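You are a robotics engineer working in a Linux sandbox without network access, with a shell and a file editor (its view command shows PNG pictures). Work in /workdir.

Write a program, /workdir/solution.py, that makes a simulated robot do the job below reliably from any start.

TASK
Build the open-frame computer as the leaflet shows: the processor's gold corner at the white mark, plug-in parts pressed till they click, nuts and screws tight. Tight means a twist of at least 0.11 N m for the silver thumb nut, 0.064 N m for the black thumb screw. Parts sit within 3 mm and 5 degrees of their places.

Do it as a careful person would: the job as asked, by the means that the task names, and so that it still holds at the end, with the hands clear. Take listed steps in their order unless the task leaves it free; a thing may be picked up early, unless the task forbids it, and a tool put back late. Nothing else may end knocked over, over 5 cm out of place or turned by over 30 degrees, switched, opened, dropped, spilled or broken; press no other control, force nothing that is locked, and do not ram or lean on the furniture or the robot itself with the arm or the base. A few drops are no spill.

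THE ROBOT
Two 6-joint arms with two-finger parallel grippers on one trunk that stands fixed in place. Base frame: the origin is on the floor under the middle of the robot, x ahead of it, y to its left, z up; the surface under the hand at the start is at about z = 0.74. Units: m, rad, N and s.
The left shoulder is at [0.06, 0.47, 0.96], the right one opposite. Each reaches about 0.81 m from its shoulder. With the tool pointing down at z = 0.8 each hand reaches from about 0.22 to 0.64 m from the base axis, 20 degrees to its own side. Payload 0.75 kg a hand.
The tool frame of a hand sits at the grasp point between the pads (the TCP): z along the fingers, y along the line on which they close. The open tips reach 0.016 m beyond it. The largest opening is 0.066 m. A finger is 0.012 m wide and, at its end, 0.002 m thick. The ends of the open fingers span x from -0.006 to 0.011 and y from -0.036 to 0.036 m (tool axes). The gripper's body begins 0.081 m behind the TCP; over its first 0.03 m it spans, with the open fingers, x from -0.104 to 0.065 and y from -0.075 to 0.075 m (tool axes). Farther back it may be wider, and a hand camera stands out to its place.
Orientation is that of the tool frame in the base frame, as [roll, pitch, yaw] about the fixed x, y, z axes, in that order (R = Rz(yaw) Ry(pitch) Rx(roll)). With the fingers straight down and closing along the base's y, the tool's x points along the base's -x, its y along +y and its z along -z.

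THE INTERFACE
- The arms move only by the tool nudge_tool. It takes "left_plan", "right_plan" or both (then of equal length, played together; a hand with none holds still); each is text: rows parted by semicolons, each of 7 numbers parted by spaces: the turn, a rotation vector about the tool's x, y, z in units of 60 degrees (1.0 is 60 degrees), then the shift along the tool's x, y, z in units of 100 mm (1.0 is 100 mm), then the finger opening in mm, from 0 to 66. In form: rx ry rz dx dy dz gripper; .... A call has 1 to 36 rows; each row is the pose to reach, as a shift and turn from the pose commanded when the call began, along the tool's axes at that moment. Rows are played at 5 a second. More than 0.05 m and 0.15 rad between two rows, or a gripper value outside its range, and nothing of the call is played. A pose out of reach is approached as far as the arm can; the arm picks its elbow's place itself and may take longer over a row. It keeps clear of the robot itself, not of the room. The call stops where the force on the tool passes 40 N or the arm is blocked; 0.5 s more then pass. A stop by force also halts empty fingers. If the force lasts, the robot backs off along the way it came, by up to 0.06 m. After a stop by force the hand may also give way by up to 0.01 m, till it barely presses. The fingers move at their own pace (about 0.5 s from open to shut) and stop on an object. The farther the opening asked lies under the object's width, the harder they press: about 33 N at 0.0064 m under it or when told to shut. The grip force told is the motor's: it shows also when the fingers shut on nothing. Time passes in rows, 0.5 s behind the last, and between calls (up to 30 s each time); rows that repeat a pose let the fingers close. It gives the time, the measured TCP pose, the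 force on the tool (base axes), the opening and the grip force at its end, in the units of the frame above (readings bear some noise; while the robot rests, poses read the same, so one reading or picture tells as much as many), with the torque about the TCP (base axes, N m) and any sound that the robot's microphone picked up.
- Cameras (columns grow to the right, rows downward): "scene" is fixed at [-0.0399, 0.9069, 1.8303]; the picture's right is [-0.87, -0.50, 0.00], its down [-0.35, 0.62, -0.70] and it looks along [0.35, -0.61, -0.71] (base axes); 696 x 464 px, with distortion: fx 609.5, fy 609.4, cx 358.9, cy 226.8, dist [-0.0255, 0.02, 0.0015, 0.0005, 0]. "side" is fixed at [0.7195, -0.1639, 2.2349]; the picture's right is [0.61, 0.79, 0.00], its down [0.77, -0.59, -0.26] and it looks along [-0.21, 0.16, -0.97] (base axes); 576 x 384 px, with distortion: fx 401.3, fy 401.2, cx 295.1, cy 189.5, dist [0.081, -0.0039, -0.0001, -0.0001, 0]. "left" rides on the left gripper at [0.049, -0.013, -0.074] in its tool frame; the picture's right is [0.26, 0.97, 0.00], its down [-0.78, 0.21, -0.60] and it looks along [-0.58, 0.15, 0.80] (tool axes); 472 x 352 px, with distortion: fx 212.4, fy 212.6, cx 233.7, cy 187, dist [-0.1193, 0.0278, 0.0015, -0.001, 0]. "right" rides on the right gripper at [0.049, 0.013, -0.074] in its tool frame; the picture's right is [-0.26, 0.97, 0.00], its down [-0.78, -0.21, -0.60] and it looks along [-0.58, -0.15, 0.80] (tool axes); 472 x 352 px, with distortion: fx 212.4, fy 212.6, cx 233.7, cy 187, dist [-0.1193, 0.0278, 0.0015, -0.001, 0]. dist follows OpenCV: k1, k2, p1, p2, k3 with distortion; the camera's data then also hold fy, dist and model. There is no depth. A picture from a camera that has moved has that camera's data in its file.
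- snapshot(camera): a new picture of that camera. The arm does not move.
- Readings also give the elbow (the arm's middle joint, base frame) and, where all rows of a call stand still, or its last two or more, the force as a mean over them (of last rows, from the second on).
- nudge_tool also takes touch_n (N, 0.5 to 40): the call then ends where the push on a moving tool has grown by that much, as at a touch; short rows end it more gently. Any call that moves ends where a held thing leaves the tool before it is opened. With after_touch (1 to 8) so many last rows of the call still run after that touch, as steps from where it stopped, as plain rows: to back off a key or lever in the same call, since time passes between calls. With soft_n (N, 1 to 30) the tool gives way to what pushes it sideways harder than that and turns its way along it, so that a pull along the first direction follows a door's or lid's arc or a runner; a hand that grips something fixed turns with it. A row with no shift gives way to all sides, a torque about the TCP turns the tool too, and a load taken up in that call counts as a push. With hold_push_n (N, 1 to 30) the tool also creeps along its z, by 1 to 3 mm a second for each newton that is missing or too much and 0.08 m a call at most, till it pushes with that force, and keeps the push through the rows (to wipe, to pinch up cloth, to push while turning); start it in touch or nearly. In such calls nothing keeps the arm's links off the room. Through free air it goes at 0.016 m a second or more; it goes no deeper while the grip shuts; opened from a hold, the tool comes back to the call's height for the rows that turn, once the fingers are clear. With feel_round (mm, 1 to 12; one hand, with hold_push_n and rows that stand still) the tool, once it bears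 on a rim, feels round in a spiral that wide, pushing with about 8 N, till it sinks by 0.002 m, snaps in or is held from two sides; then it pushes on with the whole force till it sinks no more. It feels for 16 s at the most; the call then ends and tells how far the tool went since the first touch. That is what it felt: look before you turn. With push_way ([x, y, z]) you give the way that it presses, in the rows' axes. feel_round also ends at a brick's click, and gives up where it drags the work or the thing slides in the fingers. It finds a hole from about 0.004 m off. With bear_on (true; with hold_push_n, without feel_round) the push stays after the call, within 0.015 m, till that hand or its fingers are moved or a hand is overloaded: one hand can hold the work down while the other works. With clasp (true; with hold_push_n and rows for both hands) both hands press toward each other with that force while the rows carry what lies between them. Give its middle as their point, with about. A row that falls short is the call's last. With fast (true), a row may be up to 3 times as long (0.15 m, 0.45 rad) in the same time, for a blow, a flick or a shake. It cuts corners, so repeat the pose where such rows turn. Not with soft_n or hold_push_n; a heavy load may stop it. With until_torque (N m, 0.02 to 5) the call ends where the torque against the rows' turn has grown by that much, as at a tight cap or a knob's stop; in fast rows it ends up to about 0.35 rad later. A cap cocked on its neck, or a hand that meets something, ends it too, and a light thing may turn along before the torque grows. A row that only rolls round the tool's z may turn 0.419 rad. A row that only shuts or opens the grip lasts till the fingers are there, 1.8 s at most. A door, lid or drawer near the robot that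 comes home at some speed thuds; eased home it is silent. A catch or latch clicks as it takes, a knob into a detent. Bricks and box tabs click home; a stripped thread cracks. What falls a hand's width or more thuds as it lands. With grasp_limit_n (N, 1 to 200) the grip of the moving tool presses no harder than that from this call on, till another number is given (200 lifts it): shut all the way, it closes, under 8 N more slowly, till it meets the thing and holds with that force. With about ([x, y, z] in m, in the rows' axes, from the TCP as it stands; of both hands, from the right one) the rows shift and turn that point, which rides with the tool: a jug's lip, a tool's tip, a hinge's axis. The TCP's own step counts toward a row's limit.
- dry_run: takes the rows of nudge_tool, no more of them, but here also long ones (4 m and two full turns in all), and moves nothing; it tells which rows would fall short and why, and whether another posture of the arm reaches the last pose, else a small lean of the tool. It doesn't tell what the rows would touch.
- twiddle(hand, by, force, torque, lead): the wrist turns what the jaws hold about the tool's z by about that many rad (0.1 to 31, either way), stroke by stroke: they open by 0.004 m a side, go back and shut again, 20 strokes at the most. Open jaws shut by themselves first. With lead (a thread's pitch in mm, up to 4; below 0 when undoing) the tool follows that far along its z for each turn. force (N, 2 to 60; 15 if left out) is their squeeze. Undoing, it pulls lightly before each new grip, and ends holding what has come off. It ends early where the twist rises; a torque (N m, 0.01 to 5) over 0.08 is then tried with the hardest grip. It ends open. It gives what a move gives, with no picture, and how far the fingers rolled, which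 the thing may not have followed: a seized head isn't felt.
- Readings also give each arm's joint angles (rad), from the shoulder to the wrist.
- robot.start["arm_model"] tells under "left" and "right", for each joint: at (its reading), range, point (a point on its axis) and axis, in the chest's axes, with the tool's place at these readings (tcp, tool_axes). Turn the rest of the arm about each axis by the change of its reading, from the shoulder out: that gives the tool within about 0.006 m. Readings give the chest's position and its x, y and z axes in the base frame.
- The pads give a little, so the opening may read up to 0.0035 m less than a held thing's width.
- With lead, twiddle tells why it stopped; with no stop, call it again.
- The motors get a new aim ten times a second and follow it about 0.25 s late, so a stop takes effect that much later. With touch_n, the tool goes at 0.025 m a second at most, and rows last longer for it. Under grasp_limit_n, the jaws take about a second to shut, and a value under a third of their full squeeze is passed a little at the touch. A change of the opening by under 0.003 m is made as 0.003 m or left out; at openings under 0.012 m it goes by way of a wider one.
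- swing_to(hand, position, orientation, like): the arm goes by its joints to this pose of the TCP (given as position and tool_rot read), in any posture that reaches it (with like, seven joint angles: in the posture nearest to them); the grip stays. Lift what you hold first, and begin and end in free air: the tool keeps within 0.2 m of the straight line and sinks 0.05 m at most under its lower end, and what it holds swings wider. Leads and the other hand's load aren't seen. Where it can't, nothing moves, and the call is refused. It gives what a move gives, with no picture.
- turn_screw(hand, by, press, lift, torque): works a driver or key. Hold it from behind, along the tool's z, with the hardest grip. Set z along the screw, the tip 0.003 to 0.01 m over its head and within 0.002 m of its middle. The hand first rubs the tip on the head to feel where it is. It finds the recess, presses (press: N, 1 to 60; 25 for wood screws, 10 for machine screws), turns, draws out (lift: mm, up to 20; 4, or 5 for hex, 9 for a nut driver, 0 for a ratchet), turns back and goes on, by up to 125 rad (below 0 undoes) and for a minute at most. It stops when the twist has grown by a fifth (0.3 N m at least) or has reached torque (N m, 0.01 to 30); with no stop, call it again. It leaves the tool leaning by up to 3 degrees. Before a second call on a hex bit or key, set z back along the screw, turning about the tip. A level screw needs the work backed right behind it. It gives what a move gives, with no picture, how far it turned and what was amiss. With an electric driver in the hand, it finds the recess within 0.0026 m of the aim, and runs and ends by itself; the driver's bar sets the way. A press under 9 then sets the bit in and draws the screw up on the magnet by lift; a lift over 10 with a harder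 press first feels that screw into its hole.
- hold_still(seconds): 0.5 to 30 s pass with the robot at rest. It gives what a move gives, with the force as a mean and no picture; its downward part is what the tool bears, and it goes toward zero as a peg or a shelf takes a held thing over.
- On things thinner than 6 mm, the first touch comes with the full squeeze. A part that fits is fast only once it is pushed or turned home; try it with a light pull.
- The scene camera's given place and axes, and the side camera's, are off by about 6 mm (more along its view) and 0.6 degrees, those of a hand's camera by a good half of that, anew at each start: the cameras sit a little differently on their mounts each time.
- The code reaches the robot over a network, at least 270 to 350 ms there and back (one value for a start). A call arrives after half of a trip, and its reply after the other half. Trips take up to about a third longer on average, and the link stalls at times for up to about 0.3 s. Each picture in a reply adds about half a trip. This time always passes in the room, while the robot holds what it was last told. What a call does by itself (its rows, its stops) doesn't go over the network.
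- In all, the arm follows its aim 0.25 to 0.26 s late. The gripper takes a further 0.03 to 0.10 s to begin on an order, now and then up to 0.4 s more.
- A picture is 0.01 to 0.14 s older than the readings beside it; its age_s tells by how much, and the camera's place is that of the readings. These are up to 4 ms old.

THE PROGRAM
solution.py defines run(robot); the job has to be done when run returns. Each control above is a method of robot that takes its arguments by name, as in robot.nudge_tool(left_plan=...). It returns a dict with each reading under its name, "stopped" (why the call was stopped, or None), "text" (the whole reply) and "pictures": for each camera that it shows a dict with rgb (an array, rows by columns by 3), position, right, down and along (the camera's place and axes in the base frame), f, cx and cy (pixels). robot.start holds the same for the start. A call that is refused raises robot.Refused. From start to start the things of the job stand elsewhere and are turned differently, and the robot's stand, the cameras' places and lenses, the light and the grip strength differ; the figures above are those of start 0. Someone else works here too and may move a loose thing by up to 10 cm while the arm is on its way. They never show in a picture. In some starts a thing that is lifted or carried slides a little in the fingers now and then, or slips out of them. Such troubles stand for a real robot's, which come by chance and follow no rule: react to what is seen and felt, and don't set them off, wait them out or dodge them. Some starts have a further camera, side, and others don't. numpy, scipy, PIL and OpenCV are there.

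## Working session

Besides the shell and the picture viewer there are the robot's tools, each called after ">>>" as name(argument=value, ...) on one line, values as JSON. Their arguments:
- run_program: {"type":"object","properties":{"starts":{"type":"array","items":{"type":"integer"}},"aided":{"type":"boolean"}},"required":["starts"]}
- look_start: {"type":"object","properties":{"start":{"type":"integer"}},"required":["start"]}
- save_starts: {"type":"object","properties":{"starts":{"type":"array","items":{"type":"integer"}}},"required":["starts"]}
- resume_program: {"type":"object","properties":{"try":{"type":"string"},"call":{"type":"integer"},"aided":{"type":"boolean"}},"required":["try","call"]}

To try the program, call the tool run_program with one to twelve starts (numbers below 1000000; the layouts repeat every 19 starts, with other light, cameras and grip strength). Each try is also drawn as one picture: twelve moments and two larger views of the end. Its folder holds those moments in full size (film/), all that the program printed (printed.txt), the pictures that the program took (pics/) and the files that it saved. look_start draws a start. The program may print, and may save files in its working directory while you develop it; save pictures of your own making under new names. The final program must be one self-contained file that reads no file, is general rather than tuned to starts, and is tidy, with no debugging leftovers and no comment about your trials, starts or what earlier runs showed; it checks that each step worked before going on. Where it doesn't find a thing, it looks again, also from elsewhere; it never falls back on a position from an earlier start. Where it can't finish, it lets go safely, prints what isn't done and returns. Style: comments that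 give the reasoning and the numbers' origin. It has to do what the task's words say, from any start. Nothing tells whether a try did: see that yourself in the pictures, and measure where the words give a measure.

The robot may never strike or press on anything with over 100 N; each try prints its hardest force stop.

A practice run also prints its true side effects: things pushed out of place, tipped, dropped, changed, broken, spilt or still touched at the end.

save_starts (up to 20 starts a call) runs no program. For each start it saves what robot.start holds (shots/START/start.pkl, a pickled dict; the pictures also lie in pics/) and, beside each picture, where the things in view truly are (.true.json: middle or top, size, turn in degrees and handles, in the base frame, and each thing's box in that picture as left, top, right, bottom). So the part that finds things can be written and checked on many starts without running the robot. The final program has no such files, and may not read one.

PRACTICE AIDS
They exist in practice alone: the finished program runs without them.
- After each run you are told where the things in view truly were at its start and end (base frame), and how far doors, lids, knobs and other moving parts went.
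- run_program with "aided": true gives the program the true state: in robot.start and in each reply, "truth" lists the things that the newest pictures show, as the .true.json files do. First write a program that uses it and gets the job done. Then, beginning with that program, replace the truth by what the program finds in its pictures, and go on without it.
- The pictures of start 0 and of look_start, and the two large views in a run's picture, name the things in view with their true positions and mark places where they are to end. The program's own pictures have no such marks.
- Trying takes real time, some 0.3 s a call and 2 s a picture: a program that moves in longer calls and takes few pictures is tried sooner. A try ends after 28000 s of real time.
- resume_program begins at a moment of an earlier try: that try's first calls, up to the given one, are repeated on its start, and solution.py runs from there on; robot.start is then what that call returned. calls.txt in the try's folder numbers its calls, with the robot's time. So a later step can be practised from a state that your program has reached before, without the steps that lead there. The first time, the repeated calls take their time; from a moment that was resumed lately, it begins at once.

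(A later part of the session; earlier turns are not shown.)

```bash
cd /workdir; cat src/k_build.py src/z_run.txt
```

```text
# ----------------------------------------------------------------------------------------------
# Building the computer.
# ----------------------------------------------------------------------------------------------

# A part's seat on its base, and two heights above the seat (mm): where the part meets the rim of
# its place, and where it has surely got in. twist is what a thread is tightened to (N m).
Step = collections.namedtuple('Step', 'name seat entry inside clicks twist base', defaults=(False, 0, 'frame'))
STEPS = [
    Step('processor', at(0, 0, 21.4), 2.6, 1.2),
    Step('socket frame', at(0, 0, 24.1), 13, 11),
    Step('nut 1', at(0, -44, 30.1), 6.6, 4.7, twist=0.115),
    Step('nut 2', at(0, 44, 30.1), 6.6, 4.7, twist=0.115),
    Step('heat shield', at(53, 0, 21.5), 3.2, 2.4, True),
    Step('memory 1', at(5, 92.2, 19.2), 5.6, 4.2, True),
    Step('memory 2', at(5, 118.2, 19.2), 5.6, 4.2, True),
    Step('cooler', at(0, 0, 26.4), 3.7, 2.8, True),
    Step('fan', at(-35, 0, 31), 32, 29, base='cooler'),
    Step('sound card', at(153, -39.8, 18.6), 7.2, 5.6, True),
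    Step('graphics card', at(90, -8, 18.6), 7.2, 5.6, True),
    Step('screw 1', at(98, -116.6, 114.6), 10, 7, twist=0.07),
    Step('screw 2', at(160.5, -116.6, 114.6), 10, 7, twist=0.07),
    Step('disk', at(115, 166.1, 9), 20.4, 18.6, True)]


def leaning_hands(point, leans):
    """Poses of the hand with its tips on a point, at every yaw and leaning every way by these angles; and the angles."""
    options = [(lean, way, yaw) for lean in leans for way in (range(0, 360, 30) if lean else [0]) for yaw in range(0, 360, 15)]
    lean, way, yaw = np.array(options, float).T
    return pose(rz(way) @ ry(180 + lean) @ rz(way - yaw), point) @ pose(p=-TIP), lean


class Builder(Handler):
    def seats(self, step):
        """The poses that count as seated, in the base's frame."""
        part = self.things[step.name].part
        return step.seat @ (pose(rz(np.arange(0, 360, 15))) if part.round else part.likes)

    def offset(self, step):
        """How far a part is from its seat: the shift (mm, along the base's axes) and the angle (degrees)."""
        thing = self.things[step.name]
        local = inv(self.things[step.base].T) @ thing.T
        d = min((change(seat, local) for seat in self.seats(step)), key=lambda d: norm(d[3:]))
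        return d[:3] / MM, (angle_between(local[:3, 2], Z) if thing.part.round else norm(d[3:])) / DEG

    def report(self, word, step):
        arm = self.things[step.name].arm
        local = inv(self.things[step.base].T) @ self.things[step.name].T
        d = min((change(seat, local) for seat in self.seats(step)), key=lambda d: norm(d[3:]))
        self.note(word, d[:3] / MM, d[3:] / DEG, *((arm.force, arm.width * 1e3) if arm else ()))

    def sits(self, step):
        """Whether a part is in its place, or as far in as it gets before it is pressed or turned."""
        shift, angle = self.offset(step)
        if step.name == 'fan':  # Between its guides it can only be at their foot, and it is hard to see against the fins.
            return norm(shift[:2]) < 6 and shift[2] < 10 and angle < 8
        height = step.inside + 1 + bool(step.twist) / 2 if step.clicks or step.twist else min(step.inside + 0.5, 2.5)
        return norm(shift[:2]) < 3 and shift[2] < height and angle < (15 if step.twist else 6)

    def build_in(self, step, seated):
        """From here on a part moves with its base. A nut or screw stands on its thread, which is 4.4 mm long."""
        thing, base = self.things[step.name], self.things[step.base]
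        local = inv(base.T) @ thing.T
        seat = min(self.seats(step), key=lambda seat: norm(change(seat, local)[3:]))
        if seated:
            self.put_on(thing, base, seat, spread(0.7, 1))
        else:
            self.put_on(thing, base, moved(seat, Z * 4.4 * MM) if step.twist else local, spread(1, 1.5))

    def look_on(self, arms, step):
        things = [self.things[name] for name in (step.base, step.name) if name != 'frame']
        if things[-1].arm:
            self.loosen_grip(things[-1], 1.5)
        fits = [self.glance(arm, *things).fits[-1] for arm in arms]
        self.note('looked', [(fit.quality, fit.weight) for fit in fits])
        return max(fit.quality for fit in fits)

    def feel_in(self, step, wanted):
        """Sets a part lightly on the rim of its place, and moves it round in growing rings until it sinks in."""
        thing = self.things[step.name]
        self.push(thing.arm, wanted(step.entry), [0, 0, 0, 1, 2, 3], thing.T[:3, 3], 1.5)
        self.report('down', step)
        drift, n = np.zeros(3), np.arange(16)
        for k in range(4):
            shift, _ = self.offset(step)
            if k and shift[2] < step.inside + 1 and norm(shift[:2]) < 1.5:
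                break
            drift -= 0.5 * self.things[step.base].T[:3, :2] @ shift[:2] * MM
            ring = (spin(2, n * 0.55 + k) @ X) * (1.2 + 0.6 * k) * MM * np.minimum(1, np.minimum(n + 1, 15 - n) / 2)[:, None]
            self.push(thing.arm, moved(wanted(shift[2] - 0.5), drift + ring), [3] * len(n), thing.T[:3, 3], 1.5)
            self.report('ring', step)

    def press(self, arm, hand, point, most, since):
        """Presses harder step by step until a catch is heard to take, then eases off. The robot stops by itself at 40 N."""
        with contextlib.suppress(Stopped):
            for force in np.arange(6, 28, 3.5):
                self.push(arm, hand, force - np.array([2, 1, 0]), point)
                self.note('press', force, (arm.hand - hand)[:3, 3] / MM, arm.force)
                if self.link.clicked(since) or norm(arm.force) > most or (arm.hand - hand)[2, 3] < -5 * MM:
                    break
            self.push(arm, arm.hand, np.linspace(force, 1, 4)[1:], point)

    def press_home(self, step, wanted, since):
        """Presses a held part till it clicks. One that sticks on the bevel beside its slot is rocked across the slot.

        The rocking grows slowly, so that the part creeps into the slot before it can slide off the rim.
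        """
        thing = self.things[step.name]
        arm, n = thing.arm, np.arange(25)
        # A torque of more than some 0.3 N m would prise the fingers apart.
        across = unit(arm.hand[:3, 1] * [1, 1, 0]) * 0.3 / max((arm.tip - thing.T[:3, 3])[2], 27 * MM)
        for k, share in enumerate((0, 0.6, 0.85, 1, 1)):
            if share:
                sway = np.sin(n * np.pi / 4) * np.linspace(share - 0.3, share, len(n))
                with contextlib.suppress(Stopped):
                    self.push(arm, wanted(self.offset(step)[0][2] - 1), np.minimum(5 + 3 * n, 10), thing.T[:3, 3], aside=across * sway[:, None])
                self.report('rocked', step)
            shift = self.offset(step)[0]
            astray = norm(shift[:2]) > 3.5
            self.press(arm, wanted(shift[2] - 3), thing.T[:3, 3], 0 if astray else 20 + 1.5 * k, since)
            if astray or self.link.clicked(since):
                return

    def insert(self, step, seat):
        """Puts the held part into its place, presses it home if it has a catch, and lets go."""
        thing, base = self.things[step.name], self.things[step.base]
        arm, things, since = thing.arm, [base, thing][step.base == 'frame':], len(self.link.catches)
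        # The fan's top ends level with the cooler's, which leaves no room for a finger. It slides down the rest of its guides by itself.
        last = 16 if step.name == 'fan' else step.inside - 1 if step.twist else 0

        def wanted(height):
            # The fan slides down along the cooler's fins, so it comes toward them from the side.
            aside = -base.T[:3, 0] * max(height - step.entry - 4, 0) * 0.7 * (step.name == 'fan')
            return self.hand_for(arm, moved(base.T @ seat, (Z * height + aside) * MM))

        self.clear_for(arm, base.T[:3, 3], (base.T @ seat)[:3, 3])
        self.go(arm, arm.joints_for(wanted(step.entry + 27)))
        arms = self.watch(arm, thing, (step.entry + 27) * MM)
        self.look_on(arms, step)
        self.report('over', step)
        # A part that is in but has not clicked is left to the fingertips only after more tries; a memory module might fall over.
        patience = 5 if thing.kind == 'memory' else int(step.clicks)
        for attempt in range(patience + 3):
            # The memory's slots have posts at their ends that stand 10 mm above the rim.
            hover = step.entry + (13 if thing.kind == 'memory' else 7)
            self.settle(arm, lambda: wanted(hover), things, 1.0 * MM, 3.5 * MM, 4)
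            self.look_on(arms[:1], step)
            self.report('hover', step)
            if norm(self.offset(step)[0][:2]) > 1.8 or self.offset(step)[1] > 2:
                self.settle(arm, lambda: wanted(hover), things, 1.0 * MM, 3.5 * MM, 3)
            self.feel_in(step, wanted)
            self.look_on(arms, step)
            self.report('seen', step)
            shift, angle = self.offset(step)
            if shift[2] > step.entry + 1 + 2 * step.clicks or norm(shift[:2]) > 3 or angle > 7:
                continue
            heights = np.r_[np.arange(shift[2], last, -2), min(last, shift[2])]
            self.push(arm, np.array([wanted(height) for height in heights]), [3 * (last < 10)] * len(heights), thing.T[:3, 3], 1.5)
            self.report('slid', step)
            if step.clicks:
                self.press_home(step, wanted, since)
            if self.link.clicked(since):
                break
            self.look_on(arms, step)
            self.report('home?', step)
            shift = self.offset(step)[0]
            enough = step.inside + 1 + attempt / 4 if step.twist else max(last + 3, min(step.inside, 3))
            if shift[2] < enough and norm(shift[:2]) < 3 + last / 5 and attempt >= patience:
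                self.push(arm, arm.hand, [2 * (last < 10), 1 * (last < 10)], thing.T[:3, 3])
                break
        else:
            self.slide(arm, wanted(step.entry + 27))
            raise Trouble(f'the {thing.kind} does not go in')
        self.release(arm)
        self.belief.loosen(self.things['frame'].estimate, pushed(0.5))
        if not self.link.clicked(since):
            thing.estimate.value = moved(thing.T, -Z * (self.offset(step)[0][2] - 2) * MM * (step.name == 'fan'))
            self.belief.loosen(thing.estimate, spread(np.array([0.7, 0.7, 0.5 + last / 4]), 1))
            self.look_on(arms, step)
            self.report('let go', step)
            if not self.sits(step):
                raise Trouble(f'the {thing.kind} does not sit in its place')
        self.build_in(step, self.link.clicked(since) or not (step.clicks or step.twist))

    def press_top(self, step):
        """Presses a part home with the shut fingertips."""
        thing = self.things[step.name]
        hands, lean = leaning_hands(apply(thing.T, np.r_[thing.part.centre[:2], thing.part.shape.high[:, 2].max()]), (0, 10, 20, 30))
        # The tips are longest along the tool's x, so that goes across a narrow top.
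        long_side = (self.things[step.base].T @ step.seat)[:3, np.argmax(np.ptp(thing.part.shape.outline, axis=0)[:2])]
        arm, k = self.best_hand(hands, (lean / 20) ** 2 + 2 * np.abs(hands[:, :3, 0] @ long_side), 4 * MM, [thing])
        local = inv(thing.T) @ hands[k]
        self.clear_for(arm, thing.T[:3, 3])
        self.go(arm, arm.joints_for(moved(thing.T @ local, Z * 35 * MM)), 35 * MM)
        self.look_on([arm], step)
        self.report('to press', step)
        if not self.sits(step):
            self.put(thing, thing.T, spread(2, 2), thing.J)
            raise Trouble(f'the {thing.kind} does not sit in its place')
        arm.opening = 3 * MM
        self.settle(arm, lambda: moved(thing.T @ local, Z * 9 * MM), [], 1.2 * MM, 4 * MM)
        since = len(self.link.catches)
        self.push(arm, thing.T @ local, [0, 0, 1, 2, 3], arm.tip)
        self.press(arm, moved(thing.T @ local, Z * ((arm.hand - thing.T @ local)[2, 3] - 3 * MM)), arm.tip, 28, since)
        self.slide(arm, moved(arm.hand, Z * 35 * MM))
        self.belief.loosen(self.things['frame'].estimate, pushed(0.5))
        self.belief.loosen(thing.estimate, spread(np.array([0.5, 0.5, 2]), 1))

    def latch(self, step, since):
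        """Presses a part till it clicks. If twice is not enough, it is taken out and put in anew."""
        thing = self.things[step.name]
        for attempt in range(6):
            if self.link.clicked(since):
                return self.build_in(step, True)
            if attempt == 2:
                self.put(thing, thing.T, spread(1, 1), thing.J)
                self.bring(step, True)
            elif attempt < 5:
                self.press_top(step)
        raise Trouble(f'the {thing.kind} does not click')

    def tighten(self, step):
        """Turns a nut or screw down by strokes of nearly a full turn of the wrist; its thread takes some six turns.

        The pads roll off a head that stands still for 0.6 rad. So a long stroke ends at the first sign
        of a twist, and the full twist is then given by slow, short strokes, each from a fresh grip.
        """
        thing = self.things[step.name]
        width, tips = thing.part.grips[0].width, Z * (thing.part.shape.high[:, 2].max() - 8 * MM)
        wide, shut = width + 12 * MM, 0 if thing.kind == 'nut' else width - 8 * MM
        hands, lean = leaning_hands(apply(thing.T, tips), (0, 3, 6, 9, 12, 15, 18))
        arm, k = self.best_hand(hands, lean / 2, wide - 2 * MM, [thing])
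        self.park(self.other(arm))
        self.approach(arm, thing, inv(thing.T) @ hands[k], wide)
        self.note('twist', arm.side, arm.hand[:3, 2], (arm.tip - apply(thing.T, tips)) * 1e3, arm.q)

        def stroke(start, angle, pace, twist, press=False):
            """Whether the twist was reached."""
            arm.hover()
            arm.roll(start - arm.q[5], wide)
            self.note('off', (apply(thing.T, tips) - arm.tip) * 1e3)
            if norm(apply(thing.T, tips) - arm.tip) > 3 * MM:
                self.settle(arm, lambda: moved(arm.hand, apply(thing.T, tips) - arm.tip), [], 1.5 * MM, 2.2 * MM)
            self.fingers_to(arm, shut, 1)
            if not -2.6 * MM < arm.width - width < 3 * MM:
                self.put(thing, thing.T, spread(2, 5), thing.J)
                raise Trouble(f'the {thing.kind} is not on its thread')
            if press:
                self.push(arm, arm.hand, [2, 4], arm.tip)
            with contextlib.suppress(Stopped):
                arm.roll(angle, shut, pace, until_torque=twist)
            self.note('rolled', arm.q[5] - start, arm.width * 1e3, arm.reply[arm.side + '_grasp_force'], arm.reply[arm.side + '_wrist_torque'], arm.reply[arm.side + '_contact_force'])
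            sunk = min((arm.q[5] - start) / (2 * np.pi) * 0.7 * MM, (thing.estimate.value - step.seat)[2, 3])
            thing.estimate.value = moved(thing.estimate.value, -Z * sunk)
            return 'torque' in str(arm.reply['stopped'])

        low, high = arm.LOW[5] + 0.05, arm.HIGH[5] - 0.05
        for count in range(13):
            stroke(low, high - low, 0.2, 0.04, count in (0, 1, 8, 9))
            start = np.clip(arm.q[5], low, high - 0.9)
            if arm.reply['stopped'] and any(stroke(start, 0.5, 0.03, step.twist) for _ in range(3)):
                # A little more, for a margin: the pads slip before they can harm the thread.
                with contextlib.suppress(Stopped):
                    arm.roll(0.15, shut, 0.03)
                self.note('tight', arm.width * 1e3, arm.reply[arm.side + '_wrist_torque'])
                break
        else:
            self.put(thing, thing.T, spread(2, 5), thing.J)
            raise Trouble(f'the {thing.kind} does not get tight')
        arm.hover()
        self.release(arm)
        self.belief.loosen(self.things['frame'].estimate, pushed(1))
        self.build_in(step, True)

    def find_again(self, step):
        """A part that was lost sight of is mostly where it last was, or has dropped into its place."""
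        thing = self.things[step.name]
        if thing.centre[2] > TABLE:
            poses, seat = [thing.T], self.things[step.base].T @ step.seat
            if norm(thing.centre - apply(seat, thing.part.centre)) < 0.06:
                poses += [moved(seat, Z * height * MM) for height in (0, step.inside)]
            if thing.name in HOLDERS and norm(thing.centre - apply(self.in_holder(thing)[0], thing.part.centre)) < 0.06:
                poses.append(self.in_holder(thing)[0])
            if thing.part.round and len(poses) == 1:
                return self.find(thing)
            thing.found, views = True, []
            for _ in range(2):
                views.append(self.look(thing.centre, min(0.115 + 1.5 * thing.part.shape.radius, 0.27), (60, 45, 75), earlier=views, skip=thing))
            thing.found = False
            evidence = self.evidence(views)
            guesses = [self.weigh(thing, evidence, T, spread(2 + 0.03 * thing.part.shape.radius / MM, 4), lying=T is poses[0]) for T in poses]
            self.note('again', *[f'{g.merit:.2f}/{g.colour:.2f}' for g in guesses])
            for guess in sorted(guesses, key=lambda guess: -guess.merit):
                if guess.colour > 0.3 and self.adopt(thing, guess, 0.4):
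                    return
        self.find(thing)

    def bring(self, step, anew=False):
        """Takes a part to its place, by way of other grips if need be. With anew it is first taken out of that place."""
        thing, base = self.things[step.name], self.things[step.base]
        lift = Z * step.inside * MM * bool(step.twist or step.name == 'fan')
        for _ in range(8):
            if not thing.arm:
                self.check_trays()
            if not thing.found:
                self.find_again(step)
            if step.name == 'processor' and not thing.arm:
                self.find_gold(thing)
            if not (thing.arm or anew) and self.sits(step):
                return self.build_in(step, not (step.clicks or step.twist))
            leg = self.plan(thing, moved(base.T @ self.seats(step), lift))
            self.note('LEG', step.name, leg.arm.side, leg.cost, leg.last, (thing.T @ leg.grip.hand)[:3, 2], (leg.goal @ leg.grip.carried)[:3, 2],
                      leg.goal[:3, 3], leg.goal[2, :3], leg.grip.hand is leg.grip.carried, 'SHOVE' * bool(leg.grip.shove.any()))
            seat = inv(base.T) @ moved(leg.goal, -lift)
            if leg.grip.shove.any():
                self.shove(thing, leg)
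                continue
            if not thing.arm:
                self.pick(thing, leg)
                if norm(change(inv(leg.grip.carried), thing.estimate.value)[3:]) > 10 * DEG:
                    continue
            if leg.last:
                return self.insert(step, seat)
            self.set_down(thing, leg)
        raise Trouble(f'the {thing.kind} could not be turned the right way up')

    def recover(self, thing):
        """After a mishap: takes the hands away from what they touch, and doubts what may have moved."""
        for arm in self.arms:
            with contextlib.suppress(Trouble):
                arm.hover()
            close = self.path_rooms(arm, arm.q[None]).min() < 12 * MM
            if arm.held and not arm.holds():
                self.detach(arm)
            with contextlib.suppress(Trouble):
                if close and not arm.held:
                    self.release(arm)
            with contextlib.suppress(Trouble):
                if close or arm.held:
                    self.rise(arm)
        if thing.arm:
            self.find_swing(thing, inv(thing.estimate.value), np.arange(-36, 37, 6), [thing.arm])
        frame = self.things['frame']
        if norm((thing.centre - frame.centre)[:2]) < 0.25:
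            self.belief.loosen(frame.estimate, pushed(2))
            with contextlib.suppress(Trouble):
                self.look(frame.centre, 0.3, (70, 55))
        thing.found = bool(thing.arm or thing.base)

    def install(self, step):
        thing, since = self.things[step.name], len(self.link.catches)
        thing.found &= not thing.part.round  # So far a nut or screw is only known roughly.
        for attempt in range(7):
            try:
                if not thing.base:
                    self.bring(step, step.clicks and attempt % 2 and not self.link.clicked(since))
                if step.name == 'processor':
                    self.find_gold(thing)
                    if not self.sits(step):
                        self.put(thing, thing.T, spread(1, 1), thing.J)
                        raise Trouble('its gold corner is not at the mark')
                if step.twist:
                    self.tighten(step)
                if step.clicks:
                    self.latch(step, since)
                return
            except Trouble as trouble:
                print(f'{step.name}: {trouble}; trying again')
                self.note('TROUBLE', step.name, trouble)
                self.recover(thing)
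        raise Trouble(f'the {thing.kind} could not be fitted')

    def check_catches(self):
        """If a catch was heard to let go, all the plug-in parts are pressed again until it has taken."""
        steps = [step for step in STEPS if step.clicks]
        for step in steps[::-1]:
            if sum(self.link.catches) < len(steps):
                with contextlib.suppress(Trouble):
                    self.press_top(step)
        if sum(self.link.catches) < len(steps):
            raise Trouble('a plug-in part has come loose again')

    def let_go(self, arm):
        """Puts what a hand holds back into its holder or on a free spot; failing that, on whatever is under it."""
        thing = arm.held
        try:
            goals = self.spots(thing)[:20] if thing.part.stands else self.in_holder(thing)[0][None]
            self.set_down(thing, self.plan(thing, goals))
        except Trouble:
            if arm.held:
                with contextlib.suppress(Trouble):
                    arm.play(arm.ik(moved(arm.command, -Z * np.arange(1, 36)[:, None] * 8 * MM)), touch_n=8)
                self.release(arm)

    def finish(self):
        for arm in self.arms:
            with contextlib.suppress(Trouble):
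                if arm.held:
                    self.let_go(arm)
            with contextlib.suppress(Trouble):
                self.park(arm)


def run(robot):
    builder, left = Builder(robot), list(STEPS)
    try:
        builder.survey()
        while left:
            builder.install(left[0])
            left.pop(0)
        builder.check_catches()
        print('The computer is built.')
    except Trouble as trouble:
        print(f'Not finished: {trouble}.' + (' Not fitted: ' + ', '.join(step.name for step in left) + '.') * bool(left))
    finally:
        builder.finish()
```

```bash
cd /workdir; cat src/e_filter.py src/f_arm.py src/g_bench.py
```

```text
# ----------------------------------------------------------------------------------------------
# One Kalman filter holds all that is uncertain: the arms' errors, the cameras' mounts and the
# things' poses. Errors that a part and its place share then cancel when the two are compared.
# ----------------------------------------------------------------------------------------------

REST = spread(0.8, 0.25)  # the part of a hand's error that its joints' steady offsets leave over
FIT = spread(0.15, 0.15)  # what the shapes' own errors add to every fit


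class Estimate:
    """A pose or six plain numbers, with its rows in the filter."""

    def __init__(self, value, first, size):
        self.value, self.rows = value, slice(first, first + 6)
        self.J = np.eye(size)[self.rows]


class Filter:
    SIZE = 6 * 26

    def __init__(self):
        self.estimates, self.P = [], np.zeros((self.SIZE, self.SIZE))

    def new(self, value, cov):
        estimate = Estimate(value, 6 * len(self.estimates), self.SIZE)
        self.estimates.append(estimate)
        self.loosen(estimate, cov)
        return estimate

    def loosen(self, estimate, cov):
        self.P[estimate.rows, estimate.rows] += cov

    def redefine(self, estimate, value, J, cov):
        """Gives an estimate a new value, whose error is J times the old errors plus fresh noise."""
        rows = J @ self.P
        own = rows @ J.T + cov
        self.P[estimate.rows], self.P[:, estimate.rows] = rows, rows.T
        self.P[estimate.rows, estimate.rows] = own
        estimate.value = value

    def saved(self):
        return self.P.copy(), [e.value for e in self.estimates]

    def restore(self, saved):
        self.P = saved[0].copy()
        for e, value in zip(self.estimates, saved[1]):
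            e.value = value

    def doubt(self, J):
        return J @ self.P @ J.T

    def update(self, J, cov, d, info):
        """Something that depends on the errors by J, and had covariance cov, was corrected by d with this information."""
        gain = self.P @ J.T @ np.linalg.inv(cov)
        self.P -= gain @ (cov - np.linalg.inv(np.linalg.inv(cov) + info)) @ gain.T
        self.P = (self.P + self.P.T) / 2
        step = gain @ d
        for e in self.estimates:
            e.value = e.value + step[e.rows] if e.value.ndim == 1 else changed(e.value, step[e.rows])


# ----------------------------------------------------------------------------------------------
# An arm: its kinematics, where its hand truly is, and how to make its soft joints go somewhere.
# ----------------------------------------------------------------------------------------------

class Trouble(Exception):
    """A step did not work."""


class Stopped(Trouble):
    """A move ended early."""


class Link:
    """Passes calls on to the robot. It keeps track of the catches heard to take (1) or let go (-1), and of parts that slip out."""

    def __init__(self, robot):
        self.robot, self.start, self.catches, self.slips = robot, robot.start, [], 0

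    def call(self, control, **arguments):
        try:
            reply = getattr(self.robot, control)(**arguments)
        except self.robot.Refused as refusal:
            raise Trouble(f'the robot refused a move: {refusal}') from refusal
        self.catches += [-1 if sound == 'pop' else 1 for sound in re.findall('snap|click|pop', str(reply.get('heard')))]
        self.slips += 'left the tool' in str(reply.get('stopped'))
        return reply

    def clicked(self, since):
        return self.catches[since:][-1:] == [1]


class Arm:
    # From robot.start['arm_model']: the upper arm is 0.3 m long with a 0.0595 m crank, the forearm
    # 0.3 m, and the TCP lies 0.2 m beyond the wrist. The joints are waist, shoulder, elbow, forearm
    # roll, wrist bend and wrist roll.
    UPPER, CRANK, FORE, HAND = np.hypot(0.0595, 0.3), np.arctan2(0.0595, 0.3), 0.3, 0.2
    OPEN = 66 * MM
    # Their ranges, less a margin; the elbow and the wrist are also kept from going straight.
    LOW = np.array([-1.9, -1.7, 0.5, -2.95, 0.25, -2.95])
    HIGH = np.array([1.9, 1.15, 2.9, 2.95, 2.1, 2.95])
    # Measured on the joints (rad): how far each gives for 1 N m, and the half width of its friction.
    # The signs let the joints' shares of a wobble largely cancel at the hand.
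    GIVE = np.array([9, 7, 9, 25, 22, 55]) * 1e-3
    FRICTION = np.array([8, 18, -18, -10, 10, -10]) * 1e-3
    # Fitted to the rest positions across the workspace: each joint's sag for the upper arm, forearm and hand.
    SAG = np.array([[0, 52, 0, 0, 0, 0], [0, 43, 37, 0, 0, 0], [0, 3, 4, 8.5, 6.7, 0]]) * 1e-3

    def __init__(self, link, side, belief):
        self.link, self.side, self.belief = link, side, belief
        self.sign = 1 if side == 'left' else -1
        self.shoulder = np.array([0.06, 0.47 * self.sign, 0.96])
        self.held, self.grasp, self.slips, self.reply = None, 0, 0, link.start
        self.q = self.ik(self.reading())
        self.width, self.opening = link.start[side + '_width'], self.OPEN
        # The readings are off mainly by a steady angle at each joint; the rest changes with the posture.
        self.offsets = belief.new(np.zeros(6), np.diag((np.array([1.2, 1.2, 1.2, 2.5, 1.8, 2.5]) * DEG) ** 2))
        self.rest = belief.new(np.zeros(6), REST)
        self.mount = belief.new(inv(self.reading()) @ camera_pose(link.start['pictures'][side]), spread(3, 0.4))
        self.command = self.fk(self.q - self.sag(self.q))

    def links(self, q):
        """For joint angles: the turns of the waist, the forearm, the rolled forearm and the tool; the elbow, the wrist."""
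        q = np.moveaxis(q, -1, 0)
        waist = spin(2, q[0])
        fore = waist @ spin(1, q[1] + q[2])
        rolled = fore @ spin(2, q[3])
        elbow = self.shoulder + (waist @ spin(1, q[1] + self.CRANK))[..., 2] * self.UPPER
        return waist, fore, rolled, rolled @ spin(1, q[4]) @ spin(2, q[5]), elbow, elbow + fore[..., 2] * self.FORE

    def fk(self, q):
        *_, tool, _, wrist = self.links(q)
        return pose(tool, wrist + tool[..., 2] * self.HAND)

    def ik(self, T):
        """The elbow-up posture; a pose out of reach gets a straight elbow, which is outside LOW."""
        w = T[..., :3, 3] - T[..., :3, 2] * self.HAND - self.shoulder
        bend = np.arccos(np.clip(((w ** 2).sum(-1) - self.UPPER ** 2 - self.FORE ** 2) / (2 * self.UPPER * self.FORE), -1, 1))
        heading = np.arctan2(w[..., 1], w[..., 0])
        lean = (np.arctan2(np.hypot(w[..., 0], w[..., 1]), w[..., 2])
                - np.arctan2(self.FORE * np.sin(bend), self.UPPER + self.FORE * np.cos(bend)))
        M = (spin(2, heading) @ spin(1, lean + bend)).swapaxes(-1, -2) @ T[..., :3, :3]
        return np.stack([heading, lean - self.CRANK, bend + self.CRANK, np.arctan2(M[..., 1, 2], M[..., 0, 2]),
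                         np.arccos(np.clip(M[..., 2, 2], -1, 1)), np.arctan2(M[..., 2, 1], -M[..., 2, 0])], -1)

    def jacobian(self, q):
        waist, fore, rolled, tool, elbow, wrist = self.links(q)
        axes = np.array([Z, waist[:, 1], waist[:, 1], fore[:, 2], rolled[:, 1], tool[:, 2]])
        levers = wrist + tool[:, 2] * self.HAND - [self.shoulder, self.shoulder, elbow, wrist, wrist, wrist]
        return np.vstack([np.cross(axes, levers).T, axes.T])

    def leeway(self, q):
        return np.minimum(q - self.LOW, self.HIGH - q).min(-1)

    def reading(self):
        return pose(Rotation.from_euler('xyz', self.reply[self.side + '_tool_rot']).as_matrix(),
                    self.reply[self.side + '_position'])

    def hand_at(self, q):
        """Where the hand truly is when the joints read q."""
        return changed(self.fk(q + self.offsets.value), self.rest.value)

    def joints_for(self, hand):
        return self.ik(changed(hand, -self.rest.value)) - self.offsets.value

    @property
    def hand(self):
        return self.hand_at(self.q)

    @property
    def tip(self):
        return apply(self.hand, TIP)

    @property
    def force(self):
        return np.array(self.reply[self.side + '_contact_force'])

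    def errors(self, q):
        """How the hand's true pose depends on the filter's errors."""
        return self.jacobian(q) @ self.offsets.J + self.rest.J

    def carried(self, estimate, q):
        """The same for something that rides with the hand."""
        R = self.hand_at(q)[:3, :3]
        return lever(R @ estimate.value[:3, 3]) @ self.errors(q) + both(R) @ estimate.J

    def take(self, reply):
        """Takes in new readings. The unsteady part of the error is a new one after some 0.15 m or 0.6 rad."""
        before, self.reply = self.fk(self.q), reply
        self.q, self.width = self.ik(self.reading()), reply[self.side + '_width']
        step = change(before, self.reading())
        kept = np.exp(-norm(step[:3]) / 0.15 - norm(step[3:]) / 0.6)
        self.belief.redefine(self.rest, self.rest.value * kept, self.rest.J * kept, REST * (1 - kept ** 2))
        if self.held:
            self.belief.loosen(self.held.estimate, spread(0.5, 0.7) * (1 - kept))

    def sag(self, q):
        """How far the joints rest beyond their command, under the weight of the arm and of what it holds."""
        *_, tool, elbow, wrist = self.links(q)
        J = self.jacobian(q)
        moments = np.cross([elbow - self.shoulder, wrist - elbow, tool[:, 2]], -Z) @ J[3:]
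        sag = (self.SAG * moments).sum(0)
        if self.held:
            weight = -Z * 9.81 * self.held.part.mass
            arm = tool @ apply(self.held.estimate.value, self.held.part.centre)
            sag += self.GIVE * (J.T @ np.r_[weight, np.cross(arm, weight)])
        return sag

    def wobbling(self, rows, size, fade=6):
        """The rows with a wobble that fades out after them. It shakes each joint to the middle of its friction."""
        sizes = np.r_[np.ones(len(rows)), 1 - np.arange(1, fade + 1) / fade] * size
        return [*rows, *[rows[-1]] * fade] + self.FRICTION * (sizes * (-1) ** np.arange(len(sizes)))[:, None]

    def resync(self, share=1.0):
        """After a wobble in free air the joints rest at their command plus the sag, which tells what the command is."""
        self.command = changed(self.command, share * change(self.command, self.fk(self.q - self.sag(self.q))))

    def play(self, joints, opening=None, **options):
        """Sends commanded joint angles as rows, 36 to a call."""
        self.opening = self.opening if opening is None else opening
        poses = [self.command]
        for T in self.fk(np.array(joints)):
            back = change(T, poses[-1])
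            count = 1 + int(max(norm(back[:3]) / 0.049, norm(back[3:]) / 0.148))  # the longest row allowed
            poses += list(changed(T, np.arange(count)[::-1, None] / count * back))
        for first in range(1, len(poses), 36):
            steps = inv(self.command) @ np.array(poses[first:first + 36])
            self.send(turn_of(steps[:, :3, :3]), steps[:, :3, 3], **options)

    def roll(self, angle, opening, step=0.41, **options):
        """Brings the fingers to an opening, then turns the wrist alone, by up to step in a row."""
        self.opening = opening
        turns = np.linspace(0, angle, int(abs(angle) / step) + 2)[:, None] * Z
        self.send(turns, 0 * turns, **options)

    def send(self, turns, shifts, **options):
        rows = np.c_[turns / (60 * DEG), shifts / 0.1, [round(self.opening / MM, 2)] * len(turns)]
        plan = '; '.join(' '.join(f'{number:.6f}' for number in row) for row in rows)
        self.take(self.link.call('nudge_tool', **{self.side + '_plan': plan}, **options))
        self.command = self.command @ pose(turn(turns[-1]), shifts[-1])
        if self.reply['stopped']:  # Then the robot holds the arm where it is.
            self.command = self.fk(self.q - self.sag(self.q))
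            raise Stopped(self.reply['stopped'])
        if self.held and self.opening <= self.grasp and not self.holds():
            raise Trouble(f'the {self.held.kind} has slipped out')

    def holds(self):
        """Whether the fingers are still on what they took. For something as thin as a tab, the opening does not tell."""
        return self.width > self.grasp - 3.5 * MM if self.grasp > 4 * MM else self.slips == self.link.slips

    def hover(self):
        """Asks for just the pose that the arm is in, so that it pushes on nothing."""
        self.play([self.q - self.sag(self.q)])


# ----------------------------------------------------------------------------------------------
# The bench: what lies where, as the hands' cameras have seen it.
# ----------------------------------------------------------------------------------------------

class Thing:
    """Its estimate is a pose in the tool frame while an arm holds it, on its base once it is built in, else in the base frame."""

    def __init__(self, name, belief):
        self.name, self.kind, self.estimate = name, name.rstrip(' 12'), belief.new(np.eye(4), 0)
        self.part, self.found, self.arm, self.base = PARTS[self.kind], False, None, None
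        self.tried = []  # the poses from which a hand has reached for it
        self.spots = []  # where it was last planned to be set down on its way
        self.misfits = 0  # how often it has not been seen where it should be

    @property
    def T(self):
        return (self.arm.hand if self.arm else self.base.T if self.base else np.eye(4)) @ self.estimate.value

    @property
    def J(self):
        if self.base:
            R = self.base.T[:3, :3]
            return lever(R @ self.estimate.value[:3, 3]) @ self.base.J + both(R) @ self.estimate.J
        return self.arm.carried(self.estimate, self.arm.q) if self.arm else self.estimate.J

    @property
    def centre(self):
        return apply(self.T, self.part.centre)


class Bench:
    def __init__(self, robot):
        self.link, self.belief = Link(robot), Filter()
        self.arms = [Arm(self.link, side, self.belief) for side in ('left', 'right')]
        names = [kind + number for kind in PARTS for number in ((' 1', ' 2') if kind in ('nut', 'memory', 'screw') else ('',))]
        self.things = {name: Thing(name, self.belief) for name in names}

    def other(self, arm):
        return self.arms[arm is self.arms[0]]

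    def view(self, arm, picture=None):
        view = View(picture or self.link.call('snapshot', camera=arm.side)['pictures'][arm.side])
        view.arm, view.q, view.postures = arm, arm.q, [(each, each.q, each.width) for each in self.arms]
        return self.refresh(view)

    def refresh(self, view):
        """Gives a view the latest poses: of its camera, and of every known shape but its own hand's body."""
        view.T = view.arm.hand_at(view.q) @ view.arm.mount.value
        view.scene = {'table': (TABLE_TOP, np.eye(4)), 'stand': (STAND, np.eye(4))}
        view.scene.update({name: (thing.part.shape, thing.T) for name, thing in self.things.items() if thing.found})
        for arm, q, width in view.postures:
            view.scene[arm.side + ' fingers'] = (fingers(round(width / MM * 2) / 2), arm.hand_at(q))
            if arm is not view.arm:
                view.scene['other hand'] = (BODY, arm.hand_at(q))
        return view

    def fit(self, view, name, J):
        """Fits a shape whose pose has the errors J; returns the fit and the means to take it into the filter."""
        T = self.refresh(view).scene[name][1]
        carry = lever(T[:3, 3] - view.T[:3, 3])
        J = J - carry @ view.arm.carried(view.arm.mount, view.q)
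        # The filter no longer holds the unsteady error of a hand that has moved on since the picture.
        cov = self.belief.doubt(J) + FIT + (0 if view.q is view.arm.q else 2 * carry @ REST @ carry.T)
        fit = Fit(view, name, T, cov)
        return fit, lambda: self.belief.update(J, cov, change(T, fit.T), fit.info)

    def track(self, thing, view, least=0.16):
        """Corrects a thing's pose by a view, if it fits there; returns the fit."""
        fit, accept = self.fit(view, thing.name, thing.J)
        if fit.quality > least:
            accept()
        return fit

    def track_fingers(self, view):
        """The fingers in a hand's own picture tell how its camera sits."""
        fit, accept = self.fit(view, view.arm.side + ' fingers', view.arm.errors(view.q))
        if fit.quality > 0.2:
            accept()
        return fit

    def put(self, thing, T, cov, J=None):
        """Says where a loose thing is."""
        thing.found, thing.base = True, None
        self.belief.redefine(thing.estimate, T, thing.estimate.J * 0 if J is None else J, cov)

    def put_on(self, thing, base, local, cov):
        """Says where a thing sits on its base; from here on it moves with that."""
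        self.put(thing, local, cov)
        thing.base = base
```

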